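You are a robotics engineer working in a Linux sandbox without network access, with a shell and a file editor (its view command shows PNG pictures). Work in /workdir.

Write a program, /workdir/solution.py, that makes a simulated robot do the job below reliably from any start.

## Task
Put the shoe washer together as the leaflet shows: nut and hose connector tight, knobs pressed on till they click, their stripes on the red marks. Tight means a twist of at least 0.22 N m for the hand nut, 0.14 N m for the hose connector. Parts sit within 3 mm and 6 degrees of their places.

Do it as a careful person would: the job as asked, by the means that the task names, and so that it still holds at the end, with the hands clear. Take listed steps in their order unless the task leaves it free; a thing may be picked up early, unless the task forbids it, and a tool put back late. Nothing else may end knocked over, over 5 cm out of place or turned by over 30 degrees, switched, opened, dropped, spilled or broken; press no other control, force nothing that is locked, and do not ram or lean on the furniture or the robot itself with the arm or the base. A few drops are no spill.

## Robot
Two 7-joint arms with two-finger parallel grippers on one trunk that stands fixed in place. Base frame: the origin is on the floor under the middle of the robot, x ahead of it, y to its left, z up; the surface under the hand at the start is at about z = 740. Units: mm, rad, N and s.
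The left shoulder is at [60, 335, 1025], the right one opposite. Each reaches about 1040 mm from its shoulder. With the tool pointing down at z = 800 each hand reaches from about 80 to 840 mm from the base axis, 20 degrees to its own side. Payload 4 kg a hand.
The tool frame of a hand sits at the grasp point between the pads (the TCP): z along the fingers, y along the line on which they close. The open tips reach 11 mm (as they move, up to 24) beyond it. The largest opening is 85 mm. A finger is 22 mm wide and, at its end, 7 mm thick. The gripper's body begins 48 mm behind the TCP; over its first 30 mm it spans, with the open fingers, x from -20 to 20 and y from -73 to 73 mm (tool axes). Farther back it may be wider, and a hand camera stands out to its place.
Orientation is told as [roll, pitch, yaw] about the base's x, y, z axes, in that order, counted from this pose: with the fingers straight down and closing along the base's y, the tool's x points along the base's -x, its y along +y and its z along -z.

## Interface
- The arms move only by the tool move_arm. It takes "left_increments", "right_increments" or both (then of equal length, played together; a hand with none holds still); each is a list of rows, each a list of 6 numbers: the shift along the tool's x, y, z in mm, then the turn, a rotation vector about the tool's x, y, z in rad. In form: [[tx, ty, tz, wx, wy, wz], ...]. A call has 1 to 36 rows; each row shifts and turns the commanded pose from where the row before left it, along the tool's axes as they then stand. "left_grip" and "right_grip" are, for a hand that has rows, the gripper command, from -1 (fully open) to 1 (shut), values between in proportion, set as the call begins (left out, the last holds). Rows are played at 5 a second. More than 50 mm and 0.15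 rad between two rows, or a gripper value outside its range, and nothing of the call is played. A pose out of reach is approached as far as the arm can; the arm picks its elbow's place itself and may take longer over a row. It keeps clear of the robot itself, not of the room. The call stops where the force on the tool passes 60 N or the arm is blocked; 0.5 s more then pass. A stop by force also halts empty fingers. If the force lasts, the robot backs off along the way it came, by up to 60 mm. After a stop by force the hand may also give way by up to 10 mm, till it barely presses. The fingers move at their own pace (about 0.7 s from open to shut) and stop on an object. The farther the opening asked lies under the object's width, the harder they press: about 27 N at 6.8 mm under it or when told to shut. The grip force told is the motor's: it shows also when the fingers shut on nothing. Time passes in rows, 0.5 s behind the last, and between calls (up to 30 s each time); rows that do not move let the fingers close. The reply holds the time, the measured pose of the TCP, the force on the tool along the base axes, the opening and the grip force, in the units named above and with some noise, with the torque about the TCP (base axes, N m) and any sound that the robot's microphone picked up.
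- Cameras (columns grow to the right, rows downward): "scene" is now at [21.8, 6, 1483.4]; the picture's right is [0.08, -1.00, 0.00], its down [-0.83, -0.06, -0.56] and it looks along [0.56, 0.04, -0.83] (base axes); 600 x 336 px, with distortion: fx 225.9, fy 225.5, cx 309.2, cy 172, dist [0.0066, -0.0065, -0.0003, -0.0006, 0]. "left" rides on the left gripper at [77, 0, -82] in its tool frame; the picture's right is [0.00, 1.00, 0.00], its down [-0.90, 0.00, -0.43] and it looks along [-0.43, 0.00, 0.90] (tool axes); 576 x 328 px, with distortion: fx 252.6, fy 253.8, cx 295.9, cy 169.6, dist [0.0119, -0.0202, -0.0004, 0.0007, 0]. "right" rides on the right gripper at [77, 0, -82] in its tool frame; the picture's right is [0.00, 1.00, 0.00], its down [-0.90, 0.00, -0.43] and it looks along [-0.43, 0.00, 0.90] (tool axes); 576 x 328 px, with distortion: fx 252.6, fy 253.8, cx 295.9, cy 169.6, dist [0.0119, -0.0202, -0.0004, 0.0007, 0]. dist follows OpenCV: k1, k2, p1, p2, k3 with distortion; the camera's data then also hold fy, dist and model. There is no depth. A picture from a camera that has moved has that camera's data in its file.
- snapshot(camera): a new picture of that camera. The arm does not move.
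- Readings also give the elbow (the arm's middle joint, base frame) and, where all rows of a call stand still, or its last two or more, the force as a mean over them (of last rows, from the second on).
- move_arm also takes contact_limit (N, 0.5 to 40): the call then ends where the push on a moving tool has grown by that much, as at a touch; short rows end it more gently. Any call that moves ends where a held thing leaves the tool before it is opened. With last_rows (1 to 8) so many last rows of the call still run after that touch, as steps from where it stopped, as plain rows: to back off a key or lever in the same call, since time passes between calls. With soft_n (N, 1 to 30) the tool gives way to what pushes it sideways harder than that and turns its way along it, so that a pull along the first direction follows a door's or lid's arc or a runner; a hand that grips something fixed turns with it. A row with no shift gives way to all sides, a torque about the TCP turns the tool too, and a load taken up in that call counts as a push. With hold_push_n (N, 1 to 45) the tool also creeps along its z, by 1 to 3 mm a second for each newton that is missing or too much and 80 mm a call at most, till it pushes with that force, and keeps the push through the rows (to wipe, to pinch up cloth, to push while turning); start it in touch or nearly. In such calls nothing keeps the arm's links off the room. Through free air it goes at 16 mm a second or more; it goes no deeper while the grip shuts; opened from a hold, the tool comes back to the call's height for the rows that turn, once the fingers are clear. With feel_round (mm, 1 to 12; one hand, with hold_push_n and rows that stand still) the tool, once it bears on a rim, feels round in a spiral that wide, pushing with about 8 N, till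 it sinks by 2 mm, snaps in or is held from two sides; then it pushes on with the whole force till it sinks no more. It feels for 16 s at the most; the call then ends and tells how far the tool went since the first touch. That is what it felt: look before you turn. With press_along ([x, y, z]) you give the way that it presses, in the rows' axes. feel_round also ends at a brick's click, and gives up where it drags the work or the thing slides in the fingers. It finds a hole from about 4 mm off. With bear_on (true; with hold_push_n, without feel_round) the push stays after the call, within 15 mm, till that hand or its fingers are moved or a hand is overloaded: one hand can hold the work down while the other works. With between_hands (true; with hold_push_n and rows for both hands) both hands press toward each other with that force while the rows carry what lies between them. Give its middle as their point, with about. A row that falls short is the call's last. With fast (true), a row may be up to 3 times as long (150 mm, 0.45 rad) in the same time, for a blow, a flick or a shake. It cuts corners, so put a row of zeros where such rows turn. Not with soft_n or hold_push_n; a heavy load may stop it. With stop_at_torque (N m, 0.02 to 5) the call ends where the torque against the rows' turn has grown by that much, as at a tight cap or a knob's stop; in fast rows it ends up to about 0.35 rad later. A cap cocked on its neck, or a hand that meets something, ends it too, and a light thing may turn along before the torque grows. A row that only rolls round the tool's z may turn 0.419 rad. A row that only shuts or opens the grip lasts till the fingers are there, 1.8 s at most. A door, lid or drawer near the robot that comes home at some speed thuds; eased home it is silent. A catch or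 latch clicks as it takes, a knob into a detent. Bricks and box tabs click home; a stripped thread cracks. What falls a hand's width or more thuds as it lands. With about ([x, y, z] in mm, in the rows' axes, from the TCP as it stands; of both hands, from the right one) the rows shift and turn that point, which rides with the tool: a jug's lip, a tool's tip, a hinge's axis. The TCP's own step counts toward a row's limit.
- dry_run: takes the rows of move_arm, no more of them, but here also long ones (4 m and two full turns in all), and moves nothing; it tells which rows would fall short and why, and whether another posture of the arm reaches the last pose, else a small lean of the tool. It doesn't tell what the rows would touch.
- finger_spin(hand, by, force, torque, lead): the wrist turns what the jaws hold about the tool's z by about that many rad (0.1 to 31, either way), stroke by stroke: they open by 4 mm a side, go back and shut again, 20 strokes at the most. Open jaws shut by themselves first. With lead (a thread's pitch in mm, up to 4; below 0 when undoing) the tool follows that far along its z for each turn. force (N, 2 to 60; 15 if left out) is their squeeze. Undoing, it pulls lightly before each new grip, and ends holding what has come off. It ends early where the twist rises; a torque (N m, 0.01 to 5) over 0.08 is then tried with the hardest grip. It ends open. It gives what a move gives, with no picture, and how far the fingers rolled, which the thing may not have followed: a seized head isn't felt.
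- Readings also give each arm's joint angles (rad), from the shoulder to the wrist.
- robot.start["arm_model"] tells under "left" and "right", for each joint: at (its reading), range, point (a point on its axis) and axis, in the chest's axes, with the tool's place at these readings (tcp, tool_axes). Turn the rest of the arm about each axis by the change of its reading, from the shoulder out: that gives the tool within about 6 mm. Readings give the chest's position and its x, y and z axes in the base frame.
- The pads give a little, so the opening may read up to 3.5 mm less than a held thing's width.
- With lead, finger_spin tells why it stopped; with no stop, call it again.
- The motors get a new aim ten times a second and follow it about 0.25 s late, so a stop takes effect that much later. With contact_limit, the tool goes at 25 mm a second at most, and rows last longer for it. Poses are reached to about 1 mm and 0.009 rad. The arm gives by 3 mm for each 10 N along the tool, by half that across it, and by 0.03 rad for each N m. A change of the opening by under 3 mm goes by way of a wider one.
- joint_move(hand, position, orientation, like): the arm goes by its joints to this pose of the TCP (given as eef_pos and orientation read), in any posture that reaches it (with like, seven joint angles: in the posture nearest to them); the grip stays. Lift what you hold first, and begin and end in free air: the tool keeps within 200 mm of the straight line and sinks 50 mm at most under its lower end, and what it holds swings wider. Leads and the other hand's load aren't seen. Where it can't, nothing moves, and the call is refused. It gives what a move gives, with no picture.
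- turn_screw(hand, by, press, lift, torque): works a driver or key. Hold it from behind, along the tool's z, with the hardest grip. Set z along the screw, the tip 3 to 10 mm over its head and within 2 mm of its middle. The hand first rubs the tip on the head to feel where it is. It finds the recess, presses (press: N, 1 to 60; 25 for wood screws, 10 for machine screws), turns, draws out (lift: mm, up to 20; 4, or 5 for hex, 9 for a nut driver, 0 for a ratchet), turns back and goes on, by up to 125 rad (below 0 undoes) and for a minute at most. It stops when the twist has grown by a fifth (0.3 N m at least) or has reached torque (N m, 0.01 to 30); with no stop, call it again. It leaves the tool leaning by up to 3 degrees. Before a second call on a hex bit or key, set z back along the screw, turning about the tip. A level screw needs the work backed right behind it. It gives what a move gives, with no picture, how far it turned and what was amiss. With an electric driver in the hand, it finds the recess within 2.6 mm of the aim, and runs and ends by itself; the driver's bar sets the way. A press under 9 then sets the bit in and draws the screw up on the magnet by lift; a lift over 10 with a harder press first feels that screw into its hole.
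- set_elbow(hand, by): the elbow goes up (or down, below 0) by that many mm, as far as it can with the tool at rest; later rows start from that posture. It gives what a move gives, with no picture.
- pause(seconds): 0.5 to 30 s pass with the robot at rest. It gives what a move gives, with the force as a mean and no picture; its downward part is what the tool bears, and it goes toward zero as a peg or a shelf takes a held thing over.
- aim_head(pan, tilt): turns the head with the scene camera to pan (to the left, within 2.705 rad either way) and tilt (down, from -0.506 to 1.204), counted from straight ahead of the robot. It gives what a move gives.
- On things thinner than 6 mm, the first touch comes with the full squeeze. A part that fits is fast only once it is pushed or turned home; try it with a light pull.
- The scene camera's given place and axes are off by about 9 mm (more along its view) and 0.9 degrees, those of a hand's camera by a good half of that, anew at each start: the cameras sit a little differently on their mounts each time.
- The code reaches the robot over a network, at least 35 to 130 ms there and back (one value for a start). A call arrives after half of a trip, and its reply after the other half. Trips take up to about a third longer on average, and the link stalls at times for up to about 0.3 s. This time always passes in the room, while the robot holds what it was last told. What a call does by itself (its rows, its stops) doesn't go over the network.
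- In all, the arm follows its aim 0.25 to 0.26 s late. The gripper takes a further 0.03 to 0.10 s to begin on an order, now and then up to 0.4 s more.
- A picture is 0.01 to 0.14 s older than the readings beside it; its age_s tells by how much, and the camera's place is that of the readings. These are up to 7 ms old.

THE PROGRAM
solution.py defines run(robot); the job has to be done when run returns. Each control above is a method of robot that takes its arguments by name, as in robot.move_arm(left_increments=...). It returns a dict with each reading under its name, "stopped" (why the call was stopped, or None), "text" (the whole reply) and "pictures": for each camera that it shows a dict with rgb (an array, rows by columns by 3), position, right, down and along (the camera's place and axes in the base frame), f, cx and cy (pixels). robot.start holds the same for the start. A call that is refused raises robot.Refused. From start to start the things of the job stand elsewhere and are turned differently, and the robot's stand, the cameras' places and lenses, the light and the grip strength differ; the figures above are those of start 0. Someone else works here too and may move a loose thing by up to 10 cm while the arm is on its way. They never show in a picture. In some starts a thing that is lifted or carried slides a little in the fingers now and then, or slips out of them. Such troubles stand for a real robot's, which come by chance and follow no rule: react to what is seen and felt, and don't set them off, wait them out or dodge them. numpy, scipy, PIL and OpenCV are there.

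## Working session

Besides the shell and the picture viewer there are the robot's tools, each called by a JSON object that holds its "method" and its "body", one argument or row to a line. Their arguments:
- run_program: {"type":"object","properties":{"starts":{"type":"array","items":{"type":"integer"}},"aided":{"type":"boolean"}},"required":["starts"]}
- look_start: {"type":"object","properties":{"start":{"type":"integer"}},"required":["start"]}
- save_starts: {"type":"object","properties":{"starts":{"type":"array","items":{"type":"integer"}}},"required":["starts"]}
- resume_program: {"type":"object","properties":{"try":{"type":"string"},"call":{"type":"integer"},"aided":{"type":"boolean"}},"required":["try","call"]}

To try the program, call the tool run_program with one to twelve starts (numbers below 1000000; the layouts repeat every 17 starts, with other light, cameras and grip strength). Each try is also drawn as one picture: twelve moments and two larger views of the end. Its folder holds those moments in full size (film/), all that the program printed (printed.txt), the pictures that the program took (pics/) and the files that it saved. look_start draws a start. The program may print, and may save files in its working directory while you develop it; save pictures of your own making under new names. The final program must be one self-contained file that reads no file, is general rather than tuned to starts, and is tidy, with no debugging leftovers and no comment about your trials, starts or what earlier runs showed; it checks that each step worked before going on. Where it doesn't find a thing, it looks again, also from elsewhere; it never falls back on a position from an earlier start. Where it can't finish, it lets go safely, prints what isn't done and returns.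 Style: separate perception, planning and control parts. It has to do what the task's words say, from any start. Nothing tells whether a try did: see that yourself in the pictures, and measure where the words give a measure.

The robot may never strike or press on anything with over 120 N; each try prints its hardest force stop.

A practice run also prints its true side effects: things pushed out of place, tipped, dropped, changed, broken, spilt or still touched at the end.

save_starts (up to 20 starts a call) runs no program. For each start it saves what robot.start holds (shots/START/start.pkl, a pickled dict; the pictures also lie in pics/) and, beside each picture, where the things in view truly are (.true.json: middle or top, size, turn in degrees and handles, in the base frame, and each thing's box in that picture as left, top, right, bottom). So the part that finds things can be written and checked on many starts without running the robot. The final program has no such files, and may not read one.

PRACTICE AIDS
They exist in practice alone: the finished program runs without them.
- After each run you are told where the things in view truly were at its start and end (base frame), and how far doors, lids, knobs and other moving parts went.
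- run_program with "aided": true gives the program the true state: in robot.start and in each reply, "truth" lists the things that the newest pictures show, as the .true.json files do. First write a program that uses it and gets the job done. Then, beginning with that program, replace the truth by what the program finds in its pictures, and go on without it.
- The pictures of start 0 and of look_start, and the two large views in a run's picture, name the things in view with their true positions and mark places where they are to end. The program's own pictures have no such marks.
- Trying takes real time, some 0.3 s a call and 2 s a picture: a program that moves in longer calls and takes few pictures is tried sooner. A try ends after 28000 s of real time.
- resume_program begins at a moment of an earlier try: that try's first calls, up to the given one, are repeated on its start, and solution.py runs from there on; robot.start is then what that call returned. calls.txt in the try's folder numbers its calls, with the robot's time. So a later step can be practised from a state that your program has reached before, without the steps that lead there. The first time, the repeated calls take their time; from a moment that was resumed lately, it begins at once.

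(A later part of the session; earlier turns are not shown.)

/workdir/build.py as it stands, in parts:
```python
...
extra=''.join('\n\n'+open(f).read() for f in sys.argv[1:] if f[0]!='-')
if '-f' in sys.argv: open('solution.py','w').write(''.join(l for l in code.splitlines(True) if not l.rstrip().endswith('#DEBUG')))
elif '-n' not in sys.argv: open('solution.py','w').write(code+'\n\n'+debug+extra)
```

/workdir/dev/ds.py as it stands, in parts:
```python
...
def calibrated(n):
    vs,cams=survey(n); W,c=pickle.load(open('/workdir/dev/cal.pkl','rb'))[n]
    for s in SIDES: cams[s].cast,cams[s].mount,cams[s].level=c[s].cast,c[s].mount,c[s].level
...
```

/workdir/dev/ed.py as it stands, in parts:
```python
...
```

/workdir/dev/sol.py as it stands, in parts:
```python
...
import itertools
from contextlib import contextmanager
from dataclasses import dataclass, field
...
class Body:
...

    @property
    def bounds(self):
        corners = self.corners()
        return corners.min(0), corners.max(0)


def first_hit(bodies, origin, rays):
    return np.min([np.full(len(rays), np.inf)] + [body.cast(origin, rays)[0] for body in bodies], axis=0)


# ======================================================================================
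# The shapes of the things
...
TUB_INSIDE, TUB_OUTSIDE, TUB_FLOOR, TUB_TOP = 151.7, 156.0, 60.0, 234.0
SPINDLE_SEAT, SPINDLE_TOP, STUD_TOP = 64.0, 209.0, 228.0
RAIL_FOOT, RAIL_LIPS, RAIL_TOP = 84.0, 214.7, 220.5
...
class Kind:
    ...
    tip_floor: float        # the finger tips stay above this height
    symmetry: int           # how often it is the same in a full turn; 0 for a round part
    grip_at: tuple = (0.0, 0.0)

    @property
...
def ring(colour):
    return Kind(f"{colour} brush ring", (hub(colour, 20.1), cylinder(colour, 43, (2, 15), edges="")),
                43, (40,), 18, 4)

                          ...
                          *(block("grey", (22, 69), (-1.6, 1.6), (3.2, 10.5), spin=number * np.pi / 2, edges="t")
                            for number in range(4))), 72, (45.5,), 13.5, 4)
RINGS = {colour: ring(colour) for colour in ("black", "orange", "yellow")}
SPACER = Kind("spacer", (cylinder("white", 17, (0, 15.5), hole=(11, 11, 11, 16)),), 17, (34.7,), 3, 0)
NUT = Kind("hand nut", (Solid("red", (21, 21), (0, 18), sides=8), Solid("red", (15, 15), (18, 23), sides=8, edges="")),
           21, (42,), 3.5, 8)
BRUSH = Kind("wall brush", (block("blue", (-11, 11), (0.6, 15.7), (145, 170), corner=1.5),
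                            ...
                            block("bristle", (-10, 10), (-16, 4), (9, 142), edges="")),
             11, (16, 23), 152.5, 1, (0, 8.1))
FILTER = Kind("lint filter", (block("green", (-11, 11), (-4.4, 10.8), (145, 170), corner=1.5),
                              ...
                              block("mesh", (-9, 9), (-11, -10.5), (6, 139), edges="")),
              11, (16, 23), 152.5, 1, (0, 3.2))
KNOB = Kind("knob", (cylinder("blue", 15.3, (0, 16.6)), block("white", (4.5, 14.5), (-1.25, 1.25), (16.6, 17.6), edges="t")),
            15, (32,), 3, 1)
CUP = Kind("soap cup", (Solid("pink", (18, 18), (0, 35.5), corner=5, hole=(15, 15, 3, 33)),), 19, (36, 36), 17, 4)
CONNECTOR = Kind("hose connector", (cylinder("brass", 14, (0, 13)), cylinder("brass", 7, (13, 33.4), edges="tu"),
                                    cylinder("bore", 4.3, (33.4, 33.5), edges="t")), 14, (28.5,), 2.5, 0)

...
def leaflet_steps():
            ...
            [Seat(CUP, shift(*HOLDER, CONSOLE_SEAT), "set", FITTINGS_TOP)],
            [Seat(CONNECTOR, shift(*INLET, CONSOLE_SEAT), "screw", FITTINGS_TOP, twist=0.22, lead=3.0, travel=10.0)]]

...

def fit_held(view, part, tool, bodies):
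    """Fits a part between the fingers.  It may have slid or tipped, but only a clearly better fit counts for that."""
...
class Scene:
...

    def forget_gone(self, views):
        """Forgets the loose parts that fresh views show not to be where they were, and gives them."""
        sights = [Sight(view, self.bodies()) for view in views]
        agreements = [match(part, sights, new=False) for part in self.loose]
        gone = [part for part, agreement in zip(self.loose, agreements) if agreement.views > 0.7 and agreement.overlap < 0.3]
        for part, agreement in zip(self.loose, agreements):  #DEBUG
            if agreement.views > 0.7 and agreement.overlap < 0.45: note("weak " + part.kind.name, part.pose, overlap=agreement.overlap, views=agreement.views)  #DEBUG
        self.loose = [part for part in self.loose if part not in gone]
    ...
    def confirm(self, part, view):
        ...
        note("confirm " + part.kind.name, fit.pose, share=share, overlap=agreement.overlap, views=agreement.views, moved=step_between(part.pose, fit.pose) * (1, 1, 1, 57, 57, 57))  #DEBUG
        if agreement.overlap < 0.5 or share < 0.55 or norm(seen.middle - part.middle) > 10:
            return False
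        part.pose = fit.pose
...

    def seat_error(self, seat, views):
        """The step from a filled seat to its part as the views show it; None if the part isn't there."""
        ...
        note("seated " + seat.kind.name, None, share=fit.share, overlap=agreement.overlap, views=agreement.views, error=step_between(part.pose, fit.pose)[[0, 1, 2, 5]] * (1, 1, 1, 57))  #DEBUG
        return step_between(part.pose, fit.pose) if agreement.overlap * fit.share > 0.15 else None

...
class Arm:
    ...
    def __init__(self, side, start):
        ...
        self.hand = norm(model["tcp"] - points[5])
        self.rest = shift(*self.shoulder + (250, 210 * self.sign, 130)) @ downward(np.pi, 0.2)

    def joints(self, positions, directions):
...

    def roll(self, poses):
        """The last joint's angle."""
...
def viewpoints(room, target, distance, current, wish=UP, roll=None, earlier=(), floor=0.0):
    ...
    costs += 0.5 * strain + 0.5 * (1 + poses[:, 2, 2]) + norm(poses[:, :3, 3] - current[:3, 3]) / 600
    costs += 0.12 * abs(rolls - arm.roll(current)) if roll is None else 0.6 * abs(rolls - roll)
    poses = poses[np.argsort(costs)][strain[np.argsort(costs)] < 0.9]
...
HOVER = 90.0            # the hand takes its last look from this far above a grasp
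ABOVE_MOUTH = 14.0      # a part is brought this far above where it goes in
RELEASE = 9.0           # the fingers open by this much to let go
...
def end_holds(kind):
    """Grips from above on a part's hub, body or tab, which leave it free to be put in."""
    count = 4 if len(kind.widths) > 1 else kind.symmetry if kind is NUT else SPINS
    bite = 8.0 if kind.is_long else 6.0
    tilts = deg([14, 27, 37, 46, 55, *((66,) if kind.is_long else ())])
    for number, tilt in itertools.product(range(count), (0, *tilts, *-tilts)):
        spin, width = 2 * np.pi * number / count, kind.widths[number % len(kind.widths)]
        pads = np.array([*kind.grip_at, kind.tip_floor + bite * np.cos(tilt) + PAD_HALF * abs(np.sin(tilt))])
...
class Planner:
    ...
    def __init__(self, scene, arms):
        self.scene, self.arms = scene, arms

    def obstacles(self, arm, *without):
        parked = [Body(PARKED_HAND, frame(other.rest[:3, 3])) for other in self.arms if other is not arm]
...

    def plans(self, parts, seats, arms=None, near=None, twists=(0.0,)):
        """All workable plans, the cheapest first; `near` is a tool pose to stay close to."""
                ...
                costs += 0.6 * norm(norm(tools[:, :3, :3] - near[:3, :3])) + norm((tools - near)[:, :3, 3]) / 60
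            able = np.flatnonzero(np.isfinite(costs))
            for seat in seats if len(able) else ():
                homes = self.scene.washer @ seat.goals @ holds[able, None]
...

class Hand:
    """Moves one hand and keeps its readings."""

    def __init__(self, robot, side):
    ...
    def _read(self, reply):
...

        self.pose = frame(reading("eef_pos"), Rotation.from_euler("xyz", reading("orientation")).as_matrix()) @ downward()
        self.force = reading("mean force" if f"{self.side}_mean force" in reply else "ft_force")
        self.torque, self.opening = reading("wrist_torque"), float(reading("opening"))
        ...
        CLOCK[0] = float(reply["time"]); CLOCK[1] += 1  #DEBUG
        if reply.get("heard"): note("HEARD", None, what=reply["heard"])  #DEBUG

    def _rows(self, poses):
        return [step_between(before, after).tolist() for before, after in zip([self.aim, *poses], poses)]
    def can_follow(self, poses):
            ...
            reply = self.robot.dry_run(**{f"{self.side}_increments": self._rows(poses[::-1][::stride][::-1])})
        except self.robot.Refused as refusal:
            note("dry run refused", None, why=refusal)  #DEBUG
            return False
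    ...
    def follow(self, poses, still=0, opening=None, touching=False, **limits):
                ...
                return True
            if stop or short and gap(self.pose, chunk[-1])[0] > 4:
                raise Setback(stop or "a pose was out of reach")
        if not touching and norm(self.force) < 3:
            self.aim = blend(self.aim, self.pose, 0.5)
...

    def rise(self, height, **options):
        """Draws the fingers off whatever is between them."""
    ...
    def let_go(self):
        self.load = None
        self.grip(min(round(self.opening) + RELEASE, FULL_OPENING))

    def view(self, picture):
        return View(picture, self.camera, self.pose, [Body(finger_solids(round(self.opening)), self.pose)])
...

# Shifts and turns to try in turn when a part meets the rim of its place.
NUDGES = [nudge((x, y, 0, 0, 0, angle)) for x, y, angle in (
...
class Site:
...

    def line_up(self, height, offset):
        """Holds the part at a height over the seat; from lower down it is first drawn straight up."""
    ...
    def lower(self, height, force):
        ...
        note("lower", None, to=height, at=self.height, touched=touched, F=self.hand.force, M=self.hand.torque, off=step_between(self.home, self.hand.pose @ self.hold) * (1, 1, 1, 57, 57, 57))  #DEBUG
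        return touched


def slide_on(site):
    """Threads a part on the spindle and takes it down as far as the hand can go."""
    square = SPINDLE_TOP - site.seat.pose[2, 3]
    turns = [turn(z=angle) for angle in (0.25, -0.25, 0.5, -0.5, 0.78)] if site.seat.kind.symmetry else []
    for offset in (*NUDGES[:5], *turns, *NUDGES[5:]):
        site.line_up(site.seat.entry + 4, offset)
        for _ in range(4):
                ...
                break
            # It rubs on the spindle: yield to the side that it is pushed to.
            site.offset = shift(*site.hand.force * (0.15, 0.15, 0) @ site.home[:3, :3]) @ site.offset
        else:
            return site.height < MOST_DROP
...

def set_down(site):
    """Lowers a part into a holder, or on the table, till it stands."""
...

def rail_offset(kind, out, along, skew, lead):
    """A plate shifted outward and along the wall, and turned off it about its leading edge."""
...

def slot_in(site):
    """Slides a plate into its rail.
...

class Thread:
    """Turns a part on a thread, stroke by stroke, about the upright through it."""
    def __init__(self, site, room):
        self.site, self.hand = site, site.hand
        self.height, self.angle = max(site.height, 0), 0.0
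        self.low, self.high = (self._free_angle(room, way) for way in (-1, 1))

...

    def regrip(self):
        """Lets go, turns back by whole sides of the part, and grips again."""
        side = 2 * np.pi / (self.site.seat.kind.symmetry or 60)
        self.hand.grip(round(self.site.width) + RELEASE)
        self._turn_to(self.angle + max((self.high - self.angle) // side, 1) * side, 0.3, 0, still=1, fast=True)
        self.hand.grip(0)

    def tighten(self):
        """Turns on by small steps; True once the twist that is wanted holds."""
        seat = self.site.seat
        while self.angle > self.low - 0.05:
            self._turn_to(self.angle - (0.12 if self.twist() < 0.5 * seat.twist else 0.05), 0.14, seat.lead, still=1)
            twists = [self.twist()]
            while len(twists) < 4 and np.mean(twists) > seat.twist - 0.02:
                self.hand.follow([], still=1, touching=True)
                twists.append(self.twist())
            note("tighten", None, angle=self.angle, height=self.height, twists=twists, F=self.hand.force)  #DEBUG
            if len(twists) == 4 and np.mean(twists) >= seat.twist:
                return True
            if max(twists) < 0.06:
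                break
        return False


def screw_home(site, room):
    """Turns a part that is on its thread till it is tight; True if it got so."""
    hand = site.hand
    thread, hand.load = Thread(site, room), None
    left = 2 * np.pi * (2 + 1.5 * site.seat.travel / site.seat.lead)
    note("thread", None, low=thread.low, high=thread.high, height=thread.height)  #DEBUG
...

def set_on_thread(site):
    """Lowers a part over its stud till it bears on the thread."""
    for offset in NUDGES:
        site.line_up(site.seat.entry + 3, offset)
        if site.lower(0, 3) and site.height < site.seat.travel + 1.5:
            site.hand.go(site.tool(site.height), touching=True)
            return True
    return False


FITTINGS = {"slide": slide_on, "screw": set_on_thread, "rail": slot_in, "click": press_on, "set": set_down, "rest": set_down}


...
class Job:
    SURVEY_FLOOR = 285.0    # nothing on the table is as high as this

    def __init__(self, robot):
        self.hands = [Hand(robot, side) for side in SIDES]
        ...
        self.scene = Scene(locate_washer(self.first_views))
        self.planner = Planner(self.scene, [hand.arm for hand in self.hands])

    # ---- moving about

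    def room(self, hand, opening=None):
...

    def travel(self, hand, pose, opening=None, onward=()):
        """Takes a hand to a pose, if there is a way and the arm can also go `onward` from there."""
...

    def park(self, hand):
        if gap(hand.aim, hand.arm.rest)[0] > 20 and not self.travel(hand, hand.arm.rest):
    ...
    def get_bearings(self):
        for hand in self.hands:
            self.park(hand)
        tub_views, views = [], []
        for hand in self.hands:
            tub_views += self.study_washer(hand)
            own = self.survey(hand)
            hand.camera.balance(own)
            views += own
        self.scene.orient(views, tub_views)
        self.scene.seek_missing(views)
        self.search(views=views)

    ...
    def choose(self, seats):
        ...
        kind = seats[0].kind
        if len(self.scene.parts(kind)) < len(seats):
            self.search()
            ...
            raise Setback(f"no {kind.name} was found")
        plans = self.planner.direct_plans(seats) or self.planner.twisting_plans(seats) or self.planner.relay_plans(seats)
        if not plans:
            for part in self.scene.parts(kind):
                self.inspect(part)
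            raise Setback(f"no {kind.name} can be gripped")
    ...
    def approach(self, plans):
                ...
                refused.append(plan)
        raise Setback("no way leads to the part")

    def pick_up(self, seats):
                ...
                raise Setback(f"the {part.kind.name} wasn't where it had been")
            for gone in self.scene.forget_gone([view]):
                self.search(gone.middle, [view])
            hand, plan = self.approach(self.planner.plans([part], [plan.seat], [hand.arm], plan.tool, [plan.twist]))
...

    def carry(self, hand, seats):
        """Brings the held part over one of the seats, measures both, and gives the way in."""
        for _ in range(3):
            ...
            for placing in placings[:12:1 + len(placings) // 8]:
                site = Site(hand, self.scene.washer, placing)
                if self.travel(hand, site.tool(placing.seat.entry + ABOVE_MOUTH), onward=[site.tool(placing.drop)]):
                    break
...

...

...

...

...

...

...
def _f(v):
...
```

```bash
cd /workdir; cp -r src src_014; cat > /tmp/e1.py <<'EOF'
import sys; sys.path.insert(0,'/workdir/dev')
from ed import *
# ---- shapes
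sub('20_shapes.py','SPINDLE_SEAT, SPINDLE_TOP, STUD_TOP = 64.0, 209.0, 228.0','SPINDLE_SEAT, SPINDLE_TOP, STUD_TOP = 64.0, 209.0, 231.0')
sub('20_shapes.py','''    symmetry: int           # how often it is the same in a full turn; 0 for a round part
''','''    symmetry: int           # how often it is the same in a full turn; 0 for a round part
    facets: int             # the headings, in a full turn, in which the pads lie flat on it
''')
sub('20_shapes.py','43, (40,), 18, 4)','43, (40,), 18, 4, 12)')
sub('20_shapes.py','72, (45.5,), 13.5, 4)','72, (44,), 13.5, 4, 12)')
sub('20_shapes.py','17, (34.7,), 3, 0)','17, (34.7,), 3, 0, 24)')
sub('20_shapes.py','21, (42,), 3.5, 8)','21, (42,), 3.5, 8, 8)')
sub('20_shapes.py','152.5, 1, (0, 8.1))','152.5, 1, 4, (0, 8.1))')
sub('20_shapes.py','152.5, 1, (0, 3.2))','152.5, 1, 4, (0, 3.2))')
sub('20_shapes.py','15, (32,), 3, 1)','15, (32,), 3, 1, 8)')
sub('20_shapes.py','19, (36, 36), 17, 4)','19, (36, 36), 17, 4, 4)')
sub('20_shapes.py','14, (28.5,), 2.5, 0)','14, (28.5,), 2.5, 0, 24)')
sub('20_shapes.py','twist=0.22, lead=3.0, travel=10.0','twist=0.22, lead=1.5, travel=5.0')
sub('60_grasps.py','''    count = 4 if len(kind.widths) > 1 else kind.symmetry if kind is NUT else SPINS
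''','')
sub('60_grasps.py','itertools.product(range(count), (0, *tilts, *-tilts))','itertools.product(range(kind.facets), (0, *tilts, *-tilts))')
sub('60_grasps.py','2 * np.pi * number / count, kind.widths','2 * np.pi * number / kind.facets, kind.widths')
sub('60_grasps.py','ABOVE_MOUTH = 14.0 ','ABOVE_MOUTH = 16.0 ')
sub('60_grasps.py','''        self.scene, self.arms = scene, arms
''','''        self.scene, self.arms = scene, arms
        self.refused = []   # plans that the arms turned out not to reach
''')
sub('60_grasps.py','''    def plans(self, parts''','''    def is_refused(self, arm, tools):
        """Which tool poses are like those of plans that an arm didn't reach."""
        unlike = [norm((tools - plan.tool)[..., :3, 3]) / 40 + norm(norm((tools - plan.tool)[..., :3, :3])) / 0.55
                  for plan in self.refused if plan.arm is arm]
        return np.any(np.less(unlike, 1), axis=0)

    def plans(self, parts''')
sub('60_grasps.py','''            able = np.flatnonzero(np.isfinite(costs))
''','''            able = np.flatnonzero(np.isfinite(costs) & ~self.is_refused(arm, tools))
''')
# ---- paths
sub('50_paths.py','''        self.rest = shift(*self.shoulder + (250, 210 * self.sign, 130)) @ downward(np.pi, 0.2)
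''','''        self.rest = shift(*self.shoulder + (320, 270 * self.sign, 95)) @ downward(np.pi, 0.2)
''')
sub('50_paths.py','''    def roll(self, poses):''','''    def bearing(self, pose):
        """The heading from the shoulder to the wrist."""
        x, y, _ = pose[:3, 3] - self.hand * pose[:3, 2] - self.shoulder
        return np.arctan2(y, x)

    def posture(self, pose):
        """Rough joint angles, with the elbow up and ahead, for a tool that points down on that bearing."""
        return [-self.sign * self.bearing(pose), 0.2, 0.0, 1.1, 0.0, 1.75, 0.0]

    def perches(self, pose):
        """Poses near the shoulder, and about on the bearing of a pose, in which the arm can change its posture."""
        bearing = self.sign * np.clip(self.sign * self.bearing(pose), -0.9, 1.2)
        return [shift(*self.shoulder) @ turn(z=bearing + aside) @ shift(radius) @ downward(np.pi)
                for aside in (0, 0.5, -0.5) for radius in (400, 350)]

    def lean_out(self, poses):
        """How far the upper arm leans toward the hand; where it stands upright the arm may wind itself up."""
        wrist, elbow, _ = self.joints(poses[..., :3, 3], poses[..., :3, 2])
        return dot(elbow - self.shoulder, unit((wrist - self.shoulder) * (1, 1, 0))) / self.upper

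    def roll(self, poses):''')
sub('50_paths.py','''    costs += 0.12 * abs(rolls''','''    costs += ramp(arm.lean_out(poses), 0.2, -0.1)
    costs += 0.12 * abs(rolls''')
# ---- finding
between('40_finding.py','def fit_held(','\n\nLEVEL =','''def fit_held(view, part, tool, bodies, margin):
    """Fits a part between the fingers.  It may have slid or tipped, but only a fit that is better by `margin` counts."""
    closing = tool[:3, 1]
    up = unit(UP - closing * closing[2])
    pivot = frame(tool[:3, 3], np.c_[np.cross(closing, up), closing, up])
    spin = 0.03 if part.kind is KNOB else 0.002     # the pads set a part's heading; only the knob's stripe tells more

    def slid(pose, across):
        return fit_edges([view], Part(part.kind, pose), (across, 0.3, 3, 0.01, 0.06, spin), (6, 3, 2, 1.5), pivot=pivot)

    def best(fits):
        return max(fits, key=lambda fit: fit.share)

    kept = fit_edges([view], part, (0.2, 0.3, 0.3, 0.002, 0.004, spin), (2, 1.5), pivot=pivot)
    moved = best(slid(part.pose, across) for across in (0.05, 3))
    if max(kept.share, moved.share) < 0.7:
        steps = itertools.product(np.arange(-9, 10, 3), np.arange(-12, 4, 3), np.arange(-0.45, 0.46, 0.05))
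        poses = np.array([pivot @ shift(x, 0, z) @ turn(y=tip) @ inverse(pivot) @ part.pose for x, z, tip in steps])
        ratings = Skin(part.solids).scores(poses, [Sight(view, bodies)], part.middle)
        moved = best([moved, *(slid(pose, 3) for pose in poses[np.argsort(-ratings)[:12:2]])])
    if moved.share > max(kept.share + margin, 0.5 + margin):
        return moved.pose
    return kept.pose if part.kind is KNOB else part.pose
''')
EOF
python3 /tmp/e1.py && python3 build.py -n && cat > dev/q9.py <<'EOF'
from q5 import *
import sol
rows=[]
for L,st,p in cases():
    v=L.view(p); part=L.load(p); tool=v.tool; kind=part.kind; bodies=L.scene(p).bodies()
    closing=tool[:3,1]; up=unit(UP-closing*closing[2]); pivot=frame(tool[:3,3],np.c_[np.cross(closing,up),closing,up])
    spin=0.03 if kind is KNOB else 0.002
    out=[]
    for dx,dz,tip in ((0,0,0),(0,3,0),(0,6,0),(0,0,0.07),(3,3,0)):
        pr=Part(kind,pivot@shift(dx,0,dz)@turn(y=tip)@inverse(pivot)@part.pose)
        def slid(pose,across): return fit_edges([v],Part(kind,pose),(across,0.3,3,0.01,0.06,spin),(6,3,2,1.5),pivot=pivot)
        kept=fit_edges([v],pr,(0.2,0.3,0.3,0.002,0.004,spin),(2,1.5),pivot=pivot)
        mv=max((slid(pr.pose,a) for a in (0.05,3)),key=lambda f:f.share)
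        d=pivot[:3,:3].T@(mv.pose-part.pose)[:3,3]
        out.append([kept.share,mv.share,d[0],d[2]])
    rows.append((kind.name,st,p,np.array(out)))
pickle.dump(rows,open('held2.pkl','wb'))
EOF
cd dev; export OMP_NUM_THREADS=1 OPENBLAS_NUM_THREADS=1; time python3 q9.py; python3 - <<'EOF'
import pickle,numpy as np
R=pickle.load(open('/workdir/dev/held2.pkl','rb'))
for name,sel in (('long',lambda k:k[:4] in('wall','lint')),('small',lambda k:k[:4] not in('wall','lint'))):
    A=np.array([r[3] for r in R if sel(r[0])]); print(name,len(A))
    for j,c in enumerate(('none','dz3','dz6','tip4','dx3dz3')):
        a=A[:,j]; s=f'  {c:7s} kept {np.percentile(a[:,0],[5,25,50,75]).round(2)} moved {np.percentile(a[:,1],[5,25,50]).round(2)}'
        for m in (0.08,0.15,0.2,0.25):
            acc=a[:,1]>np.maximum(a[:,0]+m,0.5+m); s+=f' m{m}:{acc.mean():.2f}'
        print(s,'err',np.percentile(abs(a[:,2]),[50,90]).round(1),np.percentile(abs(a[:,3]),[50,90]).round(1))
for r in R:
    a=r[3][0]
    if a[1]>max(a[0]+0.2,0.7): print(r[:3],a.round(2))
EOF
```

```text
long 44
  none    kept [0.65 0.77 0.81 0.9 ] moved [0.68 0.81 0.88] m0.08:0.32 m0.15:0.14 m0.2:0.05 m0.25:0.05 err [1.8 6.5] [2.2 5.7]
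  dz3     kept [0.63 0.71 0.75 0.8 ] moved [0.64 0.76 0.85] m0.08:0.45 m0.15:0.36 m0.2:0.18 m0.25:0.11 err [1.5 6.5] [1.6 3.2]
  dz6     kept [0.64 0.67 0.71 0.75] moved [0.62 0.71 0.76] m0.08:0.36 m0.15:0.20 m0.2:0.16 m0.25:0.09 err [2.1 6.7] [3.7 7.3]
  tip4    kept [0.34 0.45 0.49 0.58] moved [0.59 0.73 0.83] m0.08:0.89 m0.15:0.73 m0.2:0.61 m0.25:0.55 err [1.8 9.5] [2.3 5.5]
  dx3dz3  kept [0.44 0.61 0.69 0.74] moved [0.57 0.71 0.74] m0.08:0.32 m0.15:0.20 m0.2:0.11 m0.25:0.09 err [ 1.5 12.2] [3.2 5.2]
small 63
  none    kept [0.51 0.65 0.81 0.88] moved [0.65 0.79 0.85] m0.08:0.30 m0.15:0.21 m0.2:0.14 m0.25:0.10 err [0.8 2.1] [1.  2.7]
  dz3     kept [0.07 0.22 0.35 0.48] moved [0.5  0.75 0.85] m0.08:0.92 m0.15:0.87 m0.2:0.81 m0.25:0.68 err [0.7 2.1] [0.8 3.4]
  dz6     kept [0.02 0.17 0.29 0.34] moved [0.1  0.33 0.52] m0.08:0.43 m0.15:0.37 m0.2:0.32 m0.25:0.27 err [1.1 3.2] [3.6 8.2]
  tip4    kept [0.42 0.56 0.62 0.79] moved [0.66 0.81 0.86] m0.08:0.70 m0.15:0.59 m0.2:0.51 m0.25:0.35 err [1. 2.] [0.7 2.4]
  dx3dz3  kept [0.   0.15 0.25 0.37] moved [0.08 0.27 0.37] m0.08:0.33 m0.15:0.33 m0.2:0.29 m0.25:0.22 err [1.7 4.3] [2.6 5.2]
('yellow brush ring', 6, 47) [ 0.62  0.91  1.09 -2.47]
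('knob', 6, 104) [ 0.58  0.83 -1.87  0.95]
('soap cup', 9, 81) [ 0.48  0.84  2.98 -3.  ]
('knob', 13, 563) [ 0.55  0.87  2.69 -6.41]
('knob', 13, 567) [ 0.53  0.77 -2.99  0.03]
('yellow brush ring', 16, 63) [ 0.51  0.9  -1.25 -1.35]
('wall brush', 16, 78) [ 0.58  0.91  5.98 -3.54]
('wall brush', 16, 80) [ 0.43  0.89  4.35 -8.36]
('knob', 16, 113) [ 0.62  0.85  0.27 -5.23]
('knob', 16, 117) [ 0.62  0.9   0.04 -4.33]
('knob', 16, 120) [ 0.63  0.93 -1.76  0.1 ]
real	0m17.181s
user	0m16.657s
sys	0m0.379s
```

```bash
cd /workdir; cat > /tmp/e2.py <<'EOF'
import sys; sys.path.insert(0,'/workdir/dev')
from ed import *
# ---- scene
sub('45_scene.py','''    def forget_gone(self, views):
        """Forgets the loose parts that fresh views show not to be where they were, and gives them."""''','''    def forget_gone(self, views, but=None):
        """Forgets the loose parts that fresh views show not to be where they were, and gives them."""''')
sub('45_scene.py','''        gone = [part for part, agreement in zip(self.loose, agreements) if agreement.views > 0.7 and agreement.overlap < 0.3]
''','''        gone = [part for part, agreement in zip(self.loose, agreements)
                if agreement.views > 0.7 and agreement.overlap < 0.3 and part is not but]
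''')
sub('45_scene.py','''        if agreement.overlap < 0.5 or share < 0.55 or norm(seen.middle - part.middle) > 10:
''','''        moved = norm(seen.middle - part.middle)
        # The hand's shadow dulls the colours, so crisp edges make up for a poor overlap.
        if share < 0.55 or moved > 10 or agreement.overlap < (0.2 if part.views and moved < 1.5 else max(0.3, 1 - share)):
''')
sub('45_scene.py','def seat_error(self, seat, views):','def seat_error(self, seat, views, likeness=0.15):')
sub('45_scene.py','agreement.overlap * fit.share > 0.15 else','agreement.overlap * fit.share > likeness else')
# ---- hand
sub('70_hand.py','''

class Hand:''','''

class OutOfReach(Setback):
    """The arm fell short of a pose."""


class Hand:''')
sub('70_hand.py','''        self.pose = frame(reading("eef_pos"), Rotation.from_euler("xyz", reading("orientation")).as_matrix()) @ downward()
''','''        self.orientation, self.joints = reading("orientation"), reading("joint angles")
        self.pose = frame(reading("eef_pos"), Rotation.from_euler("xyz", self.orientation).as_matrix()) @ downward()
''')
sub('70_hand.py','''        if reply.get("heard"): note''','''        CLOCK[3] = self.joints  #DEBUG
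        if CLOCK[0] > CAP[0]: CAP[0] = 1e9; raise Unfinished("time cap")  #DEBUG
        if reply.get("heard"): note''')
sub('70_hand.py','''    def _rows(self, poses):''','''    @property
    def winding(self):
        """How far the first joint has swung away from the hand's bearing."""
        return abs(self.joints[0] - self.arm.posture(self.pose)[0])

    def _rows(self, poses):''')
sub('70_hand.py','''            if stop or short and gap(self.pose, chunk[-1])[0] > 4:
                raise Setback(stop or "a pose was out of reach")
''','''            if short and gap(self.pose, chunk[-1])[0] > 4 and "force" not in stop:
                raise OutOfReach("a pose was out of reach")
            if stop:
                raise Setback(stop)
''')
sub('70_hand.py','''    def rise(self''','''    def take_posture(self):
        """Brings the arm to its usual posture, with the tool ending where it is; False if it can't."""
        try:
            self._read(self.robot.joint_move(hand=self.side, position=self.pose[:3, 3].tolist(),
                                             orientation=self.orientation.tolist(), like=self.arm.posture(self.pose)))
        except self.robot.Refused as refusal:
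            note("joint move refused", None, why=refusal)  #DEBUG
            return False
        self.aim = self.pose
        return self.winding < 1

    def rise(self''')
sub('70_hand.py','''        self.grip(min(round(self.opening) + RELEASE, FULL_OPENING))
''','''        self.grip(min(round(self.opening) + RELEASE, FULL_OPENING))
        self.aim = self.pose
''')
sub('70_hand.py','except self.robot.Refused as refusal:\n            note("joint','except self.robot.Refused as refusal:  #NAME\n            note("joint')
sub('70_hand.py','except self.robot.Refused as refusal:\n            note("dry','except self.robot.Refused as refusal:  #NAME\n            note("dry')
# ---- fitting
sub('75_fitting.py','''    def line_up(self, height, offset):''','''    @property
    def push(self):
        """The force on the part's underside, in the seat's axes; across a long part the wrist's torque tells it best."""
        lever = self.hand.pose[:3, :3] @ self.hold[:3, 3] / 1000
        return (self.hand.force + 2 * np.cross(self.hand.torque, lever) / (lever @ lever)) / 3 @ self.home[:3, :3]

    def give_way(self, rate):
        """Shifts the way in to the side that the hand is pushed to, by `rate` mm for each N."""
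        self.offset = shift(*self.hand.force * (rate, rate, 0) @ self.home[:3, :3]) @ self.offset

    def line_up(self, height, offset):''')
sub('75_fitting.py','site.line_up(site.seat.entry + 4, offset)','site.line_up(site.seat.entry + LINE_UP, offset)')
sub('75_fitting.py','''            # It rubs on the spindle: yield to the side that it is pushed to.
            site.offset = shift(*site.hand.force * (0.15, 0.15, 0) @ site.home[:3, :3]) @ site.offset
''','''            site.give_way(0.15)
''')
sub('75_fitting.py','''# Shifts and turns to try''','''LINE_UP = 6.0   # a part is lined up this far above its place, which allows for its having slid in the fingers
# Shifts and turns to try''')
between('75_fitting.py','def set_down(','def rail_offset(','''def set_in_holder(site):
    """Lowers a part into a holder till it stands."""
    for offset in NUDGES:
        site.line_up(site.seat.entry + LINE_UP, offset)
        if site.meet(site.seat.entry - 4):
            return True
    return False


def set_on_table(site):
    site.line_up(15, np.eye(4))
    site.lower(-10, 3)
    return True


def press_on(site):
    """Presses a knob on its shaft till it clicks, or else holds against a light pull."""
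    hand = site.hand

    def clicked():
        return "snap" in hand.heard or "click" in hand.heard

    for offset in NUDGES:
        site.line_up(site.seat.entry + LINE_UP, offset @ turn(z=-heading(offset)))
        hand.heard = ""
        site.lower(-3, 9)
        if site.height > 7 and not clicked():
            continue
        for _ in range(3):
            if not clicked():
                site.lower(-10, 12)
        pressed = site.height
        hand.go(site.tool(pressed), touching=True)
        if clicked() or hand.go(site.tool(pressed + 5), 3, touching=True, contact_limit=2.5) and site.height < pressed + 3:
            return True
    return False


''')
sub('75_fitting.py','''        return touched

''','''        return touched

    def meet(self, height):
        """Lowers the part till it bears lightly on something; True if that is below a height."""
        return any(self.lower(-8, 3) and self.height < height for _ in range(2))

''')
between('75_fitting.py','def slot_in(','class Thread','''def lay_against_rail(site, height, lead, more):
    """Swings a plate over a rail's lips, edge first, till it bears lightly on the slot's back and side."""
    hand, kind = site.hand, site.seat.kind
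    way = ((-2, -2.5 - more, 0.21), (0.5, -2.5 - more, 0.21), (0.5, -0.5, 0.21), (0.5, 1.8 + more, 0.21),
           (0.5, 1.8 + more, 0.14), (1, 1.8 + more, 0.07), (1, 1.8 + more, 0), (2, 1.5 + more, 0))
    hand.follow([site.tool(height, rail_offset(kind, *step, lead)) for step in way], still=2, touching=True)
    out = 2.0
    for _ in range(3):
        inward = -site.push[1]
        note("laid", None, out=out, push=site.push, F=hand.force, M=hand.torque)  #DEBUG
        if 0.5 < inward < 2.2:
            break
        out += 1.5 if inward < 1 else -1.0
        hand.go(site.tool(height, rail_offset(kind, out, 1.5 + more, 0, lead)), still=2, touching=True)
    site.offset = rail_offset(kind, out - 0.5, 1 + more, 0, lead)
    return out - 2


def slot_in(site):
    """Slides a plate into its rail.

    The slot has next to no play, but its back and sides stand higher than its lips.  So the plate is
    brought over the lips, laid against back and side, and only then lowered.
    """
    gate = RAIL_TOP - 2.3 - RAIL_FOOT
    for lead, more in ((1, 0), (-1, 1.5), (1, 1.5), (-1, 0.8)):
        site.line_up(gate + 10, rail_offset(site.seat.kind, -4 - more, -2.5 - more, 0.21, lead))
        if site.lower(gate, 3):
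            gate = site.height + 3 if more else gate    # on the lips already: it has slid in the fingers
            continue
        farther = lay_against_rail(site, gate, lead, more)
        if site.lower(gate - 11, 5):
            continue
        site.offset = shift(y=farther / 2)
        if site.lower(gate - 35, 6) or site.push[1] < -3.3:
            continue
        for _ in range(4):
            site.offset = site.offset @ turn(z=0.1 * site.hand.torque[2])
            if not site.lower(-3, 7) or site.height < 7:
                # Far from the slot's middle it has gone down in front of the lips.
                return norm((site.hand.pose @ site.hold - site.home)[:2, 3]) < 4 and (site.height < 3 or site.meet(7))
            site.give_way(0.12)
    return False


''')
sub('75_fitting.py','''        self.height, self.angle = max(site.height, 0), 0.0
''','''        self.height, self.angle = max(site.height - 0.5, 0), 0.0
''')
between('75_fitting.py','    def regrip(self):','def screw_home','''    def regrip(self):
        """Lets go, turns back by whole facets of the part, and grips again."""
        facet = 2 * np.pi / self.site.seat.kind.facets
        self.site.give_way(0.1)
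        self.hand.let_go()
        self._turn_to(self.angle + max((self.high - self.angle) // facet, 1) * facet, 0.3, 0, still=1, fast=True)
        self.hand.aim = self.hand.pose
        self.hand.go(self.tool(self.angle, self.height))
        self.hand.grip(0)

    def tighten(self):
        """Turns on by small steps; True once the twist that is wanted is reached."""
        seat, twist = self.site.seat, 0.0
        while self.angle > self.low - 0.05:
            self._turn_to(self.angle - (0.1 if twist < 0.5 * seat.twist else 0.05), 0.14, seat.lead, still=1)
            twist = self.twist()
            note("tighten", None, angle=self.angle, z=self.site.height, twist=twist, F=self.hand.force)  #DEBUG
            if seat.twist < twist < seat.twist + 0.08:
                self.hand.follow([], still=1, touching=True)
                twist = (twist + self.twist()) / 2
                note("again", None, twist=twist)  #DEBUG
            if twist > seat.twist:
                return True
            if twist < 0.06:
                break
        return False


''')
between('75_fitting.py','def set_on_thread',None,'''def set_on_thread(site):
    """Lowers a part over its stud till it bears on the thread."""
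    for offset in NUDGES:
        site.line_up(site.seat.entry + LINE_UP, offset)
        if site.meet(site.seat.entry - 2.5):
            return True
    return False


FITTINGS = {"slide": slide_on, "screw": set_on_thread, "rail": slot_in, "click": press_on, "set": set_in_holder,
            "rest": set_on_table}
''')
# ---- job
sub('80_job.py','''    SURVEY_FLOOR = 285.0    # nothing on the table is as high as this
''','''    SURVEY_FLOOR = 285.0    # nothing on the table is as high as this
    PERCH_FLOOR = 345.0     # from here a move by the joints can't sink to anything
''')
sub('80_job.py','''for hand in self.hands])

    # ---- moving''','''for hand in self.hands])
        self.pending = None     # the site at which a part may have been left unchecked

    # ---- moving''')
between('80_job.py','    def travel(','    def park(','''    def drive(self, hand, pose, opening=None, onward=()):
        """Takes a hand to a pose, if there is a way and the arm can also go `onward` from there."""
        for way in itertools.islice(self.room(hand, opening).routes(hand.aim, pose), 4):
            if hand.can_follow([*way, *onward]):
                with suppress(OutOfReach):
                    hand.follow(way, still=1, opening=opening)
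                    return True
                break
        note("no way", pose, side=hand.side, q=hand.joints)  #DEBUG
        return False

    def unwind(self, hand):
        """Brings an arm that has swung round its shoulder back to its usual posture, high above the table."""
        note("UNWIND", hand.pose, side=hand.side, q=hand.joints)  #DEBUG
        for perch in hand.arm.perches(hand.aim):
            if self.drive(hand, raised(perch, self.PERCH_FLOOR - self.room(hand).heights(perch)[0])) and hand.take_posture():
                note("unwound", hand.pose, q=hand.joints)  #DEBUG
                return

    def travel(self, hand, pose, opening=None, onward=()):
        """Like `drive`, but with the other hand out of the way and the arm's posture looked after."""
        for other in self.hands:
            if other is not hand and pose is not hand.arm.rest:
                self.park(other)
        if hand.winding > 1.5:
            self.unwind(hand)
        arrived = self.drive(hand, pose, opening, onward)
        if hand.winding > 1.5 and (len(onward) or not arrived) or hand.joints[1] < 0.1 and not arrived:
            self.unwind(hand)
            arrived = self.drive(hand, pose, opening, onward)
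        return arrived

''')
sub('00_head.py','from contextlib import contextmanager','from contextlib import contextmanager, suppress')
between('80_job.py','        if len(self.scene.parts(kind)) < len(seats):','        plans = self.planner.direct','''        for _ in range(2):
            if len(self.scene.parts(kind)) < len(seats):
                self.search()
            for _ in range(2 * len(seats)):
                unsure = [part for part in self.scene.parts(kind) if not part.views and not self.scene.stands_free(part)]
                if unsure:
                    self.inspect(unsure[0])
            if self.scene.parts(kind):
                break
        else:
            raise Unfinished(f"no {kind.name} was found")
''')
sub('80_job.py','''        if not plans:
            for part''','''        if not plans:
            self.planner.refused.clear()
            for part''')
between('80_job.py','        refused = []\n','        raise Setback("no way leads to the part")','''        untried = (plan for plan in plans if not self.planner.is_refused(plan.arm, plan.tool))
        for plan in itertools.islice(untried, 8):
            hand = next(hand for hand in self.hands if hand.arm is plan.arm)
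            if self.travel(hand, plan.hover, plan.opening, [plan.tool]):
                return hand, plan
            self.planner.refused.append(plan)
''')
sub('80_job.py','self.scene.forget_gone([view]):\n                self.search(gone','self.scene.forget_gone([view], but=part):\n                self.search(gone')
sub('80_job.py','''    def carry(self, hand, seats):
        """Brings the held part over one of the seats, measures both, and gives the way in."""''','''    def carry(self, hand, seats, margin):
        """Brings the held part over one of the seats, measures both, and gives the way in."""''')
between('80_job.py','            fit = fit_held(view','            site = Site(hand, self.scene.washer, placing)\n            cost,','''            seen = fit_held(view, held, hand.pose, self.scene.bodies(), margin)
            note("held " + held.kind.name, None, slip=step_between(np.eye(4), inverse(hand.pose) @ seen @ inverse(hand.load.pose)) * (1, 1, 1, 57, 57, 57), slant=np.degrees(slant(hand.pose)), drop=placing.drop, w=hand.opening, q=hand.joints)  #DEBUG
            hand.load.pose = inverse(hand.pose) @ seen
            if placing.seat.way != "rest":
                self.scene.track_washer(view, [Part(held.kind, seen)])
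''')
sub('80_job.py','gap(held.pose, fit.pose)[1] < 0.06','gap(held.pose, seen)[1] < 0.06')
between('80_job.py','        for _ in range(2):\n            site = self.carry','    def twist_knob','''        for margin in (0.35, 0.08):     # at first the grasp is trusted, then rather the picture
            site = self.carry(hand, seats, margin)
            if site is None:
                return False
            self.pending = None if site.seat.way in ("screw", "rest") else site
            if FITTINGS[site.seat.way](site):
                self.finish(hand, site)
                return True
            hand.go(site.tool(site.seat.entry + ABOVE_MOUTH), 12)
            self.pending = None
        return False

    def finish(self, hand, site):
        """Tightens a part that is on a thread, lets go of it, draws back and checks that it stayed."""
        seat = site.seat
        if seat.way == "rest":
            self.scene.loose.append(Part(seat.kind, site.home))
        elif seat.way != "screw" or screw_home(site, Room(hand.arm, self.planner.obstacles(hand.arm), hand.opening + RELEASE)):
            self.pending = site
        else:
            self.scene.loose.append(Part(seat.kind, raised(site.home, seat.travel / 2)))
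            raise Setback(f"the {seat.kind.name} didn't draw tight")
        hand.let_go()
        hand.rise(max(HOVER, seat.entry + 50 - site.height), still=1)
        if self.pending and not self.accept_pending():
            raise Setback(f"the {seat.kind.name} isn't in its place")

    def accept_pending(self):
        """Counts the pending site's seat as filled if its part is seen in it; a knob is first turned to its mark."""
        site = self.pending
        seat, hand = site.seat, site.hand
        self.scene.filled[seat] = inverse(self.scene.washer) @ turned(site.home, heading(site.offset))
        error = self.check_seat(seat, hand)
        for _ in range(3 if seat.way == "click" else 0):
            if in_place(error) and abs(error[5]) > deg(2.5):
                self.twist_knob(site, -error[5])
                error = self.check_seat(seat, hand)
        if not in_place(error):
            del self.scene.filled[seat]
        self.pending = None
        return in_place(error)

    def check_seat(self, seat, hand):
        """How far a part is off its seat; if one view says that it is off, more are taken."""
        views, likeness = [hand.look()], 0.3 if seat.way == "rail" else 0.15
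        keep(self, hand, "seated")  #DEBUG
        self.scene.track_washer(views[0])
        error = self.scene.seat_error(seat, views, likeness)
        if not in_place(error):
            top = apply(self.scene.washer @ self.scene.filled[seat], (0, 0, seat.kind.height))
            error = self.scene.seat_error(seat, [*views, *self.look_round(top, 260, hands=[hand])], likeness)
        return error

''')
between('80_job.py','    def twist_knob','    def put_down','''    def twist_knob(self, site, angle):
        """Turns a knob that is on its shaft."""
        hand = site.hand
        if not self.travel(hand, site.tool(40), site.width + 14):
            raise Setback("no way leads to the knob")
        hand.go(site.tool(0), 12, still=1, contact_limit=5)
        hand.grip(0)
        site.offset = site.offset @ turn(z=angle)
        hand.go(site.tool(0), still=2, touching=True)
        site.hold = inverse(site.tool(0)) @ site.home
        site.offset = np.eye(4)
        hand.let_go()
        hand.rise(HOVER, still=1)

''')
sub('80_job.py','''            raise Setback(f"the {seat.kind.name} didn't go in")
''','''            raise Setback(f"the {seat.kind.name} didn't go in")
        self.planner.refused.clear()
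''')
between('80_job.py','        for hand in self.hands:\n            if gap(hand.aim, hand.arm.rest)[0] > 20:\n                if hand.load is None and','    def fill(','''        for hand in self.hands:
            if gap(hand.aim, hand.arm.rest)[0] > 20:
                self.free(hand)
                place = hand.pose[:3, 3]
                if hand.load is not None:
                    self.put_down(hand)
                if self.pending:
                    self.accept_pending()
                self.search(place)

''')
sub('80_job.py','''    def recover(self):''','''    def free(self, hand):
        """Lifts a hand clear of whatever it is at; unless it carries a part, it lets go first."""
        if hand.load is None and hand.width < hand.opening - 2:
            hand.let_go()
        if self.room(hand).clearance(hand.aim) < 10:
            hand.rise(60, contact_limit=12)

    def recover(self):''')
between('80_job.py','                    if hand.load is not None:\n                        self.put_down(hand)\n                    if hand.width','                    self.park(hand)','''                    if hand.load is not None:
                        self.put_down(hand)
                    self.free(hand)
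''')
sub('80_job.py','def in_place(seat, error):','def in_place(error):')
sub('80_job.py','''                    upset = False
                self.fill_one(self.scene.vacant(step))
''','''                    upset = False
                else:
                    self.fill_one(self.scene.vacant(step))
''')
sub('80_job.py','''        while self.scene.vacant(step):
            if tries == 0: note''','''        while upset or self.scene.vacant(step):
            if tries == 0: note''')
sub('80_job.py','tries, upset = 7 + 3 * len(step), False','tries, upset = 14 + 4 * len(step), False')
sub('80_job.py','tries = 3 + 2 * len(step)  #DEBUG','tries = 7 + 3 * len(step)  #DEBUG')
EOF
python3 /tmp/e2.py && sed -i 's/^CLOCK=\[0.0,0,0\];/CLOCK=[0.0,0,0,None]; CAP=[2100];/' dev/debug.py && sed -i "s/call=CLOCK\[1\])/call=CLOCK[1],joints=hand.joints)/" dev/debug.py && python3 - <<'EOF'
s=open('/workdir/build.py').read()
s=s.replace("''.join(l for l in code.splitlines(True) if not l.rstrip().endswith('#DEBUG'))","''.join(l.replace(' as refusal:  #NAME',':') for l in code.splitlines(True) if not l.rstrip().endswith('#DEBUG'))")
open('/workdir/build.py','w').write(s)
EOF
python3 build.py -n; python3 -m pyflakes dev/sol.py 2>&1 | head; sed -n '/    def put_in/,/^def in_place/p' src/80_job.py | sed -n '/def twist_knob/,$p'
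```

```text
python3.13: No module named pyflakes
    def twist_knob(self, site, angle):
        """Turns a knob that is on its shaft."""
        hand = site.hand
        if not self.travel(hand, site.tool(40), site.width + 14):
            raise Setback("no way leads to the knob")
        hand.go(site.tool(0), 12, still=1, contact_limit=5)
        hand.grip(0)
        site.offset = site.offset @ turn(z=angle)
        hand.go(site.tool(0), still=2, touching=True)
        site.hold = inverse(site.tool(0)) @ site.home
        site.offset = np.eye(4)
        hand.let_go()
        hand.rise(HOVER, still=1)

    def put_down(self, hand):
        """Stands or lays the held part on the table, or failing that lets go of it as low as the hand can get."""
        held = Part(hand.load.kind, hand.pose @ hand.load.pose)
        if not any(self.put_in(hand, self.planner.resting_places(hand.arm, held, lying)) for lying in (False, True)):
            hand.go(raised(hand.aim, -self.room(hand).heights(hand.aim)[0]), 12, contact_limit=3)
            hand.let_go()

    # ---- the whole

    def fill_one(self, seats):
        hand, seat = self.pick_up(seats)
        gripped, goal = hand.aim, inverse(self.scene.washer) @ hand.pose @ hand.load.pose
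        if hand.rise(8, contact_limit=10):
            hand.go(gripped, touching=True)
            if seat.way == "screw" and norm((goal - seat.pose)[:2, 3]) < 4:
                self.finish(hand, Site(hand, self.scene.washer, Placing(0, seat, turned(seat.pose, heading(goal)), 0)))
                return
            hand.let_go()
            raise Setback(f"the {seat.kind.name} is held fast")
        hand.rise(62)
        if not self.put_in(hand, [seat]) and not (len(seats) > 1 and self.put_in(hand, seats)):
            raise Setback(f"the {seat.kind.name} didn't go in")
        self.planner.refused.clear()

    def free(self, hand):
        """Lifts a hand clear of whatever it is at; unless it carries a part, it lets go first."""
        if hand.load is None and hand.width < hand.opening - 2:
            hand.let_go()
        if self.room(hand).clearance(hand.aim) < 10:
            hand.rise(60, contact_limit=12)

    def recover(self):
        """Frees the hands, lifts them clear and finds what has gone astray."""
        for hand in self.hands:
            if gap(hand.aim, hand.arm.rest)[0] > 20:
                self.free(hand)
                place = hand.pose[:3, 3]
                if hand.load is not None:
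                    self.put_down(hand)
                if self.pending:
                    self.accept_pending()
                self.search(place)

    def fill(self, step):
        """Fills the seats of one of the leaflet's steps."""
        tries, upset = 14 + 4 * len(step), False
        tries = 7 + 3 * len(step)  #DEBUG
        while upset or self.scene.vacant(step):
            if tries == 0: note("SKIP STEP"); self.recover(); self.scene.filled.update({seat: seat.pose for seat in self.scene.vacant(step)}); SKIPPED.append(step); return  #DEBUG
            if tries == 0:
                raise Unfinished(f"the {step[0].kind.name} couldn't be fitted")
            tries -= 1
            try:
                if upset:
                    self.recover()
                    upset = False
                else:
                    self.fill_one(self.scene.vacant(step))
            except Setback as setback:
                print(f"Trying again: {setback}.")
                upset = True

    def check_all(self):
        """Looks the washer over, and takes the parts that are no longer in place off the list."""
        views = self.look_round(apply(self.scene.washer, (60, 0, TUB_TOP)), 330, 3)
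        for view in views:
            self.scene.track_washer(view)
        for seat in [seat for seat in self.scene.filled if seat.way != "slide"]:
            if self.scene.seat_error(seat, views) is None:
                del self.scene.filled[seat]

    def assemble(self):
        self.get_bearings()
        for _ in range(2):
            for step in self.scene.steps:
                self.fill(step)
            self.check_all()
            if SKIPPED: return  #DEBUG
            if not self.scene.vacant():
                break

    def withdraw(self):
        """Ends with empty hands, clear of everything."""
        for hand in self.hands:
            for _ in range(3):
                try:
                    if hand.load is not None:
                        self.put_down(hand)
                    self.free(hand)
                    self.park(hand)
                    break
                except Setback as setback:
                    print(f"Withdrawing: {setback}.")


def in_place(error):
```

```bash
cd /workdir; python3 - <<'EOF'
import sys; sys.path.insert(0,'/workdir/dev')
from ed import *
sub('80_job.py','''        site.hold = inverse(site.tool(0)) @ site.home
        site.offset = np.eye(4)
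''','')
EOF
cat > dev/test_unwind.py <<'EOF'
def run(robot):
    job = Job(robot)
    for hand in job.hands:
        job.park(hand); note("parked", hand.pose, q=hand.joints, wind=hand.winding)
    for hand in job.hands:
        s = hand.arm.sign
        def at(r, az, z, spin=np.pi): return shift(*hand.arm.shoulder[:2], z) @ turn(z=az*s) @ shift(r) @ downward(spin)
        for seq in ([(260,0.7,1160),(500,-0.5,1120),(240,0.3,1160),(560,-0.7,1100),(230,0.9,1170),(600,-0.2,1080)],):
            for p in seq:
                ok = job.drive(hand, at(*p)); note("drive", hand.pose, ok=ok, q=hand.joints, wind=hand.winding)
        if hand.winding > 1.5: job.unwind(hand)
        for like in ((2.8,-0.3,2.8,1.1,0,1.75,0),(-2.8,-0.3,-2.8,1.1,0,1.75,0)):
            job.drive(hand, at(380,0,1120))
            try:
                hand._read(robot.joint_move(hand=hand.side, position=hand.pose[:3,3].tolist(), orientation=hand.orientation.tolist(), like=list(like))); hand.aim=hand.pose
            except robot.Refused as r: note("refused", None, why=r)
            note("wound on purpose", hand.pose, q=hand.joints, wind=hand.winding)
            for p in ((560,0.6,1090),(560,-0.6,1090)):
                ok = job.drive(hand, at(*p)); note("drive", hand.pose, ok=ok, q=hand.joints, wind=hand.winding)
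                if abs(hand.joints[0])>2.9: break
            ok = job.travel(hand, at(600,-0.5,1080)); note("travel", hand.pose, ok=ok, q=hand.joints, wind=hand.winding)
        job.park(hand); note("parked", hand.pose, q=hand.joints, wind=hand.winding)
EOF
python3 build.py dev/test_unwind.py; cp solution.py /tmp/x.py; python3 -c "import ast;ast.parse(open('solution.py').read())"
```

```text
(no output)
```

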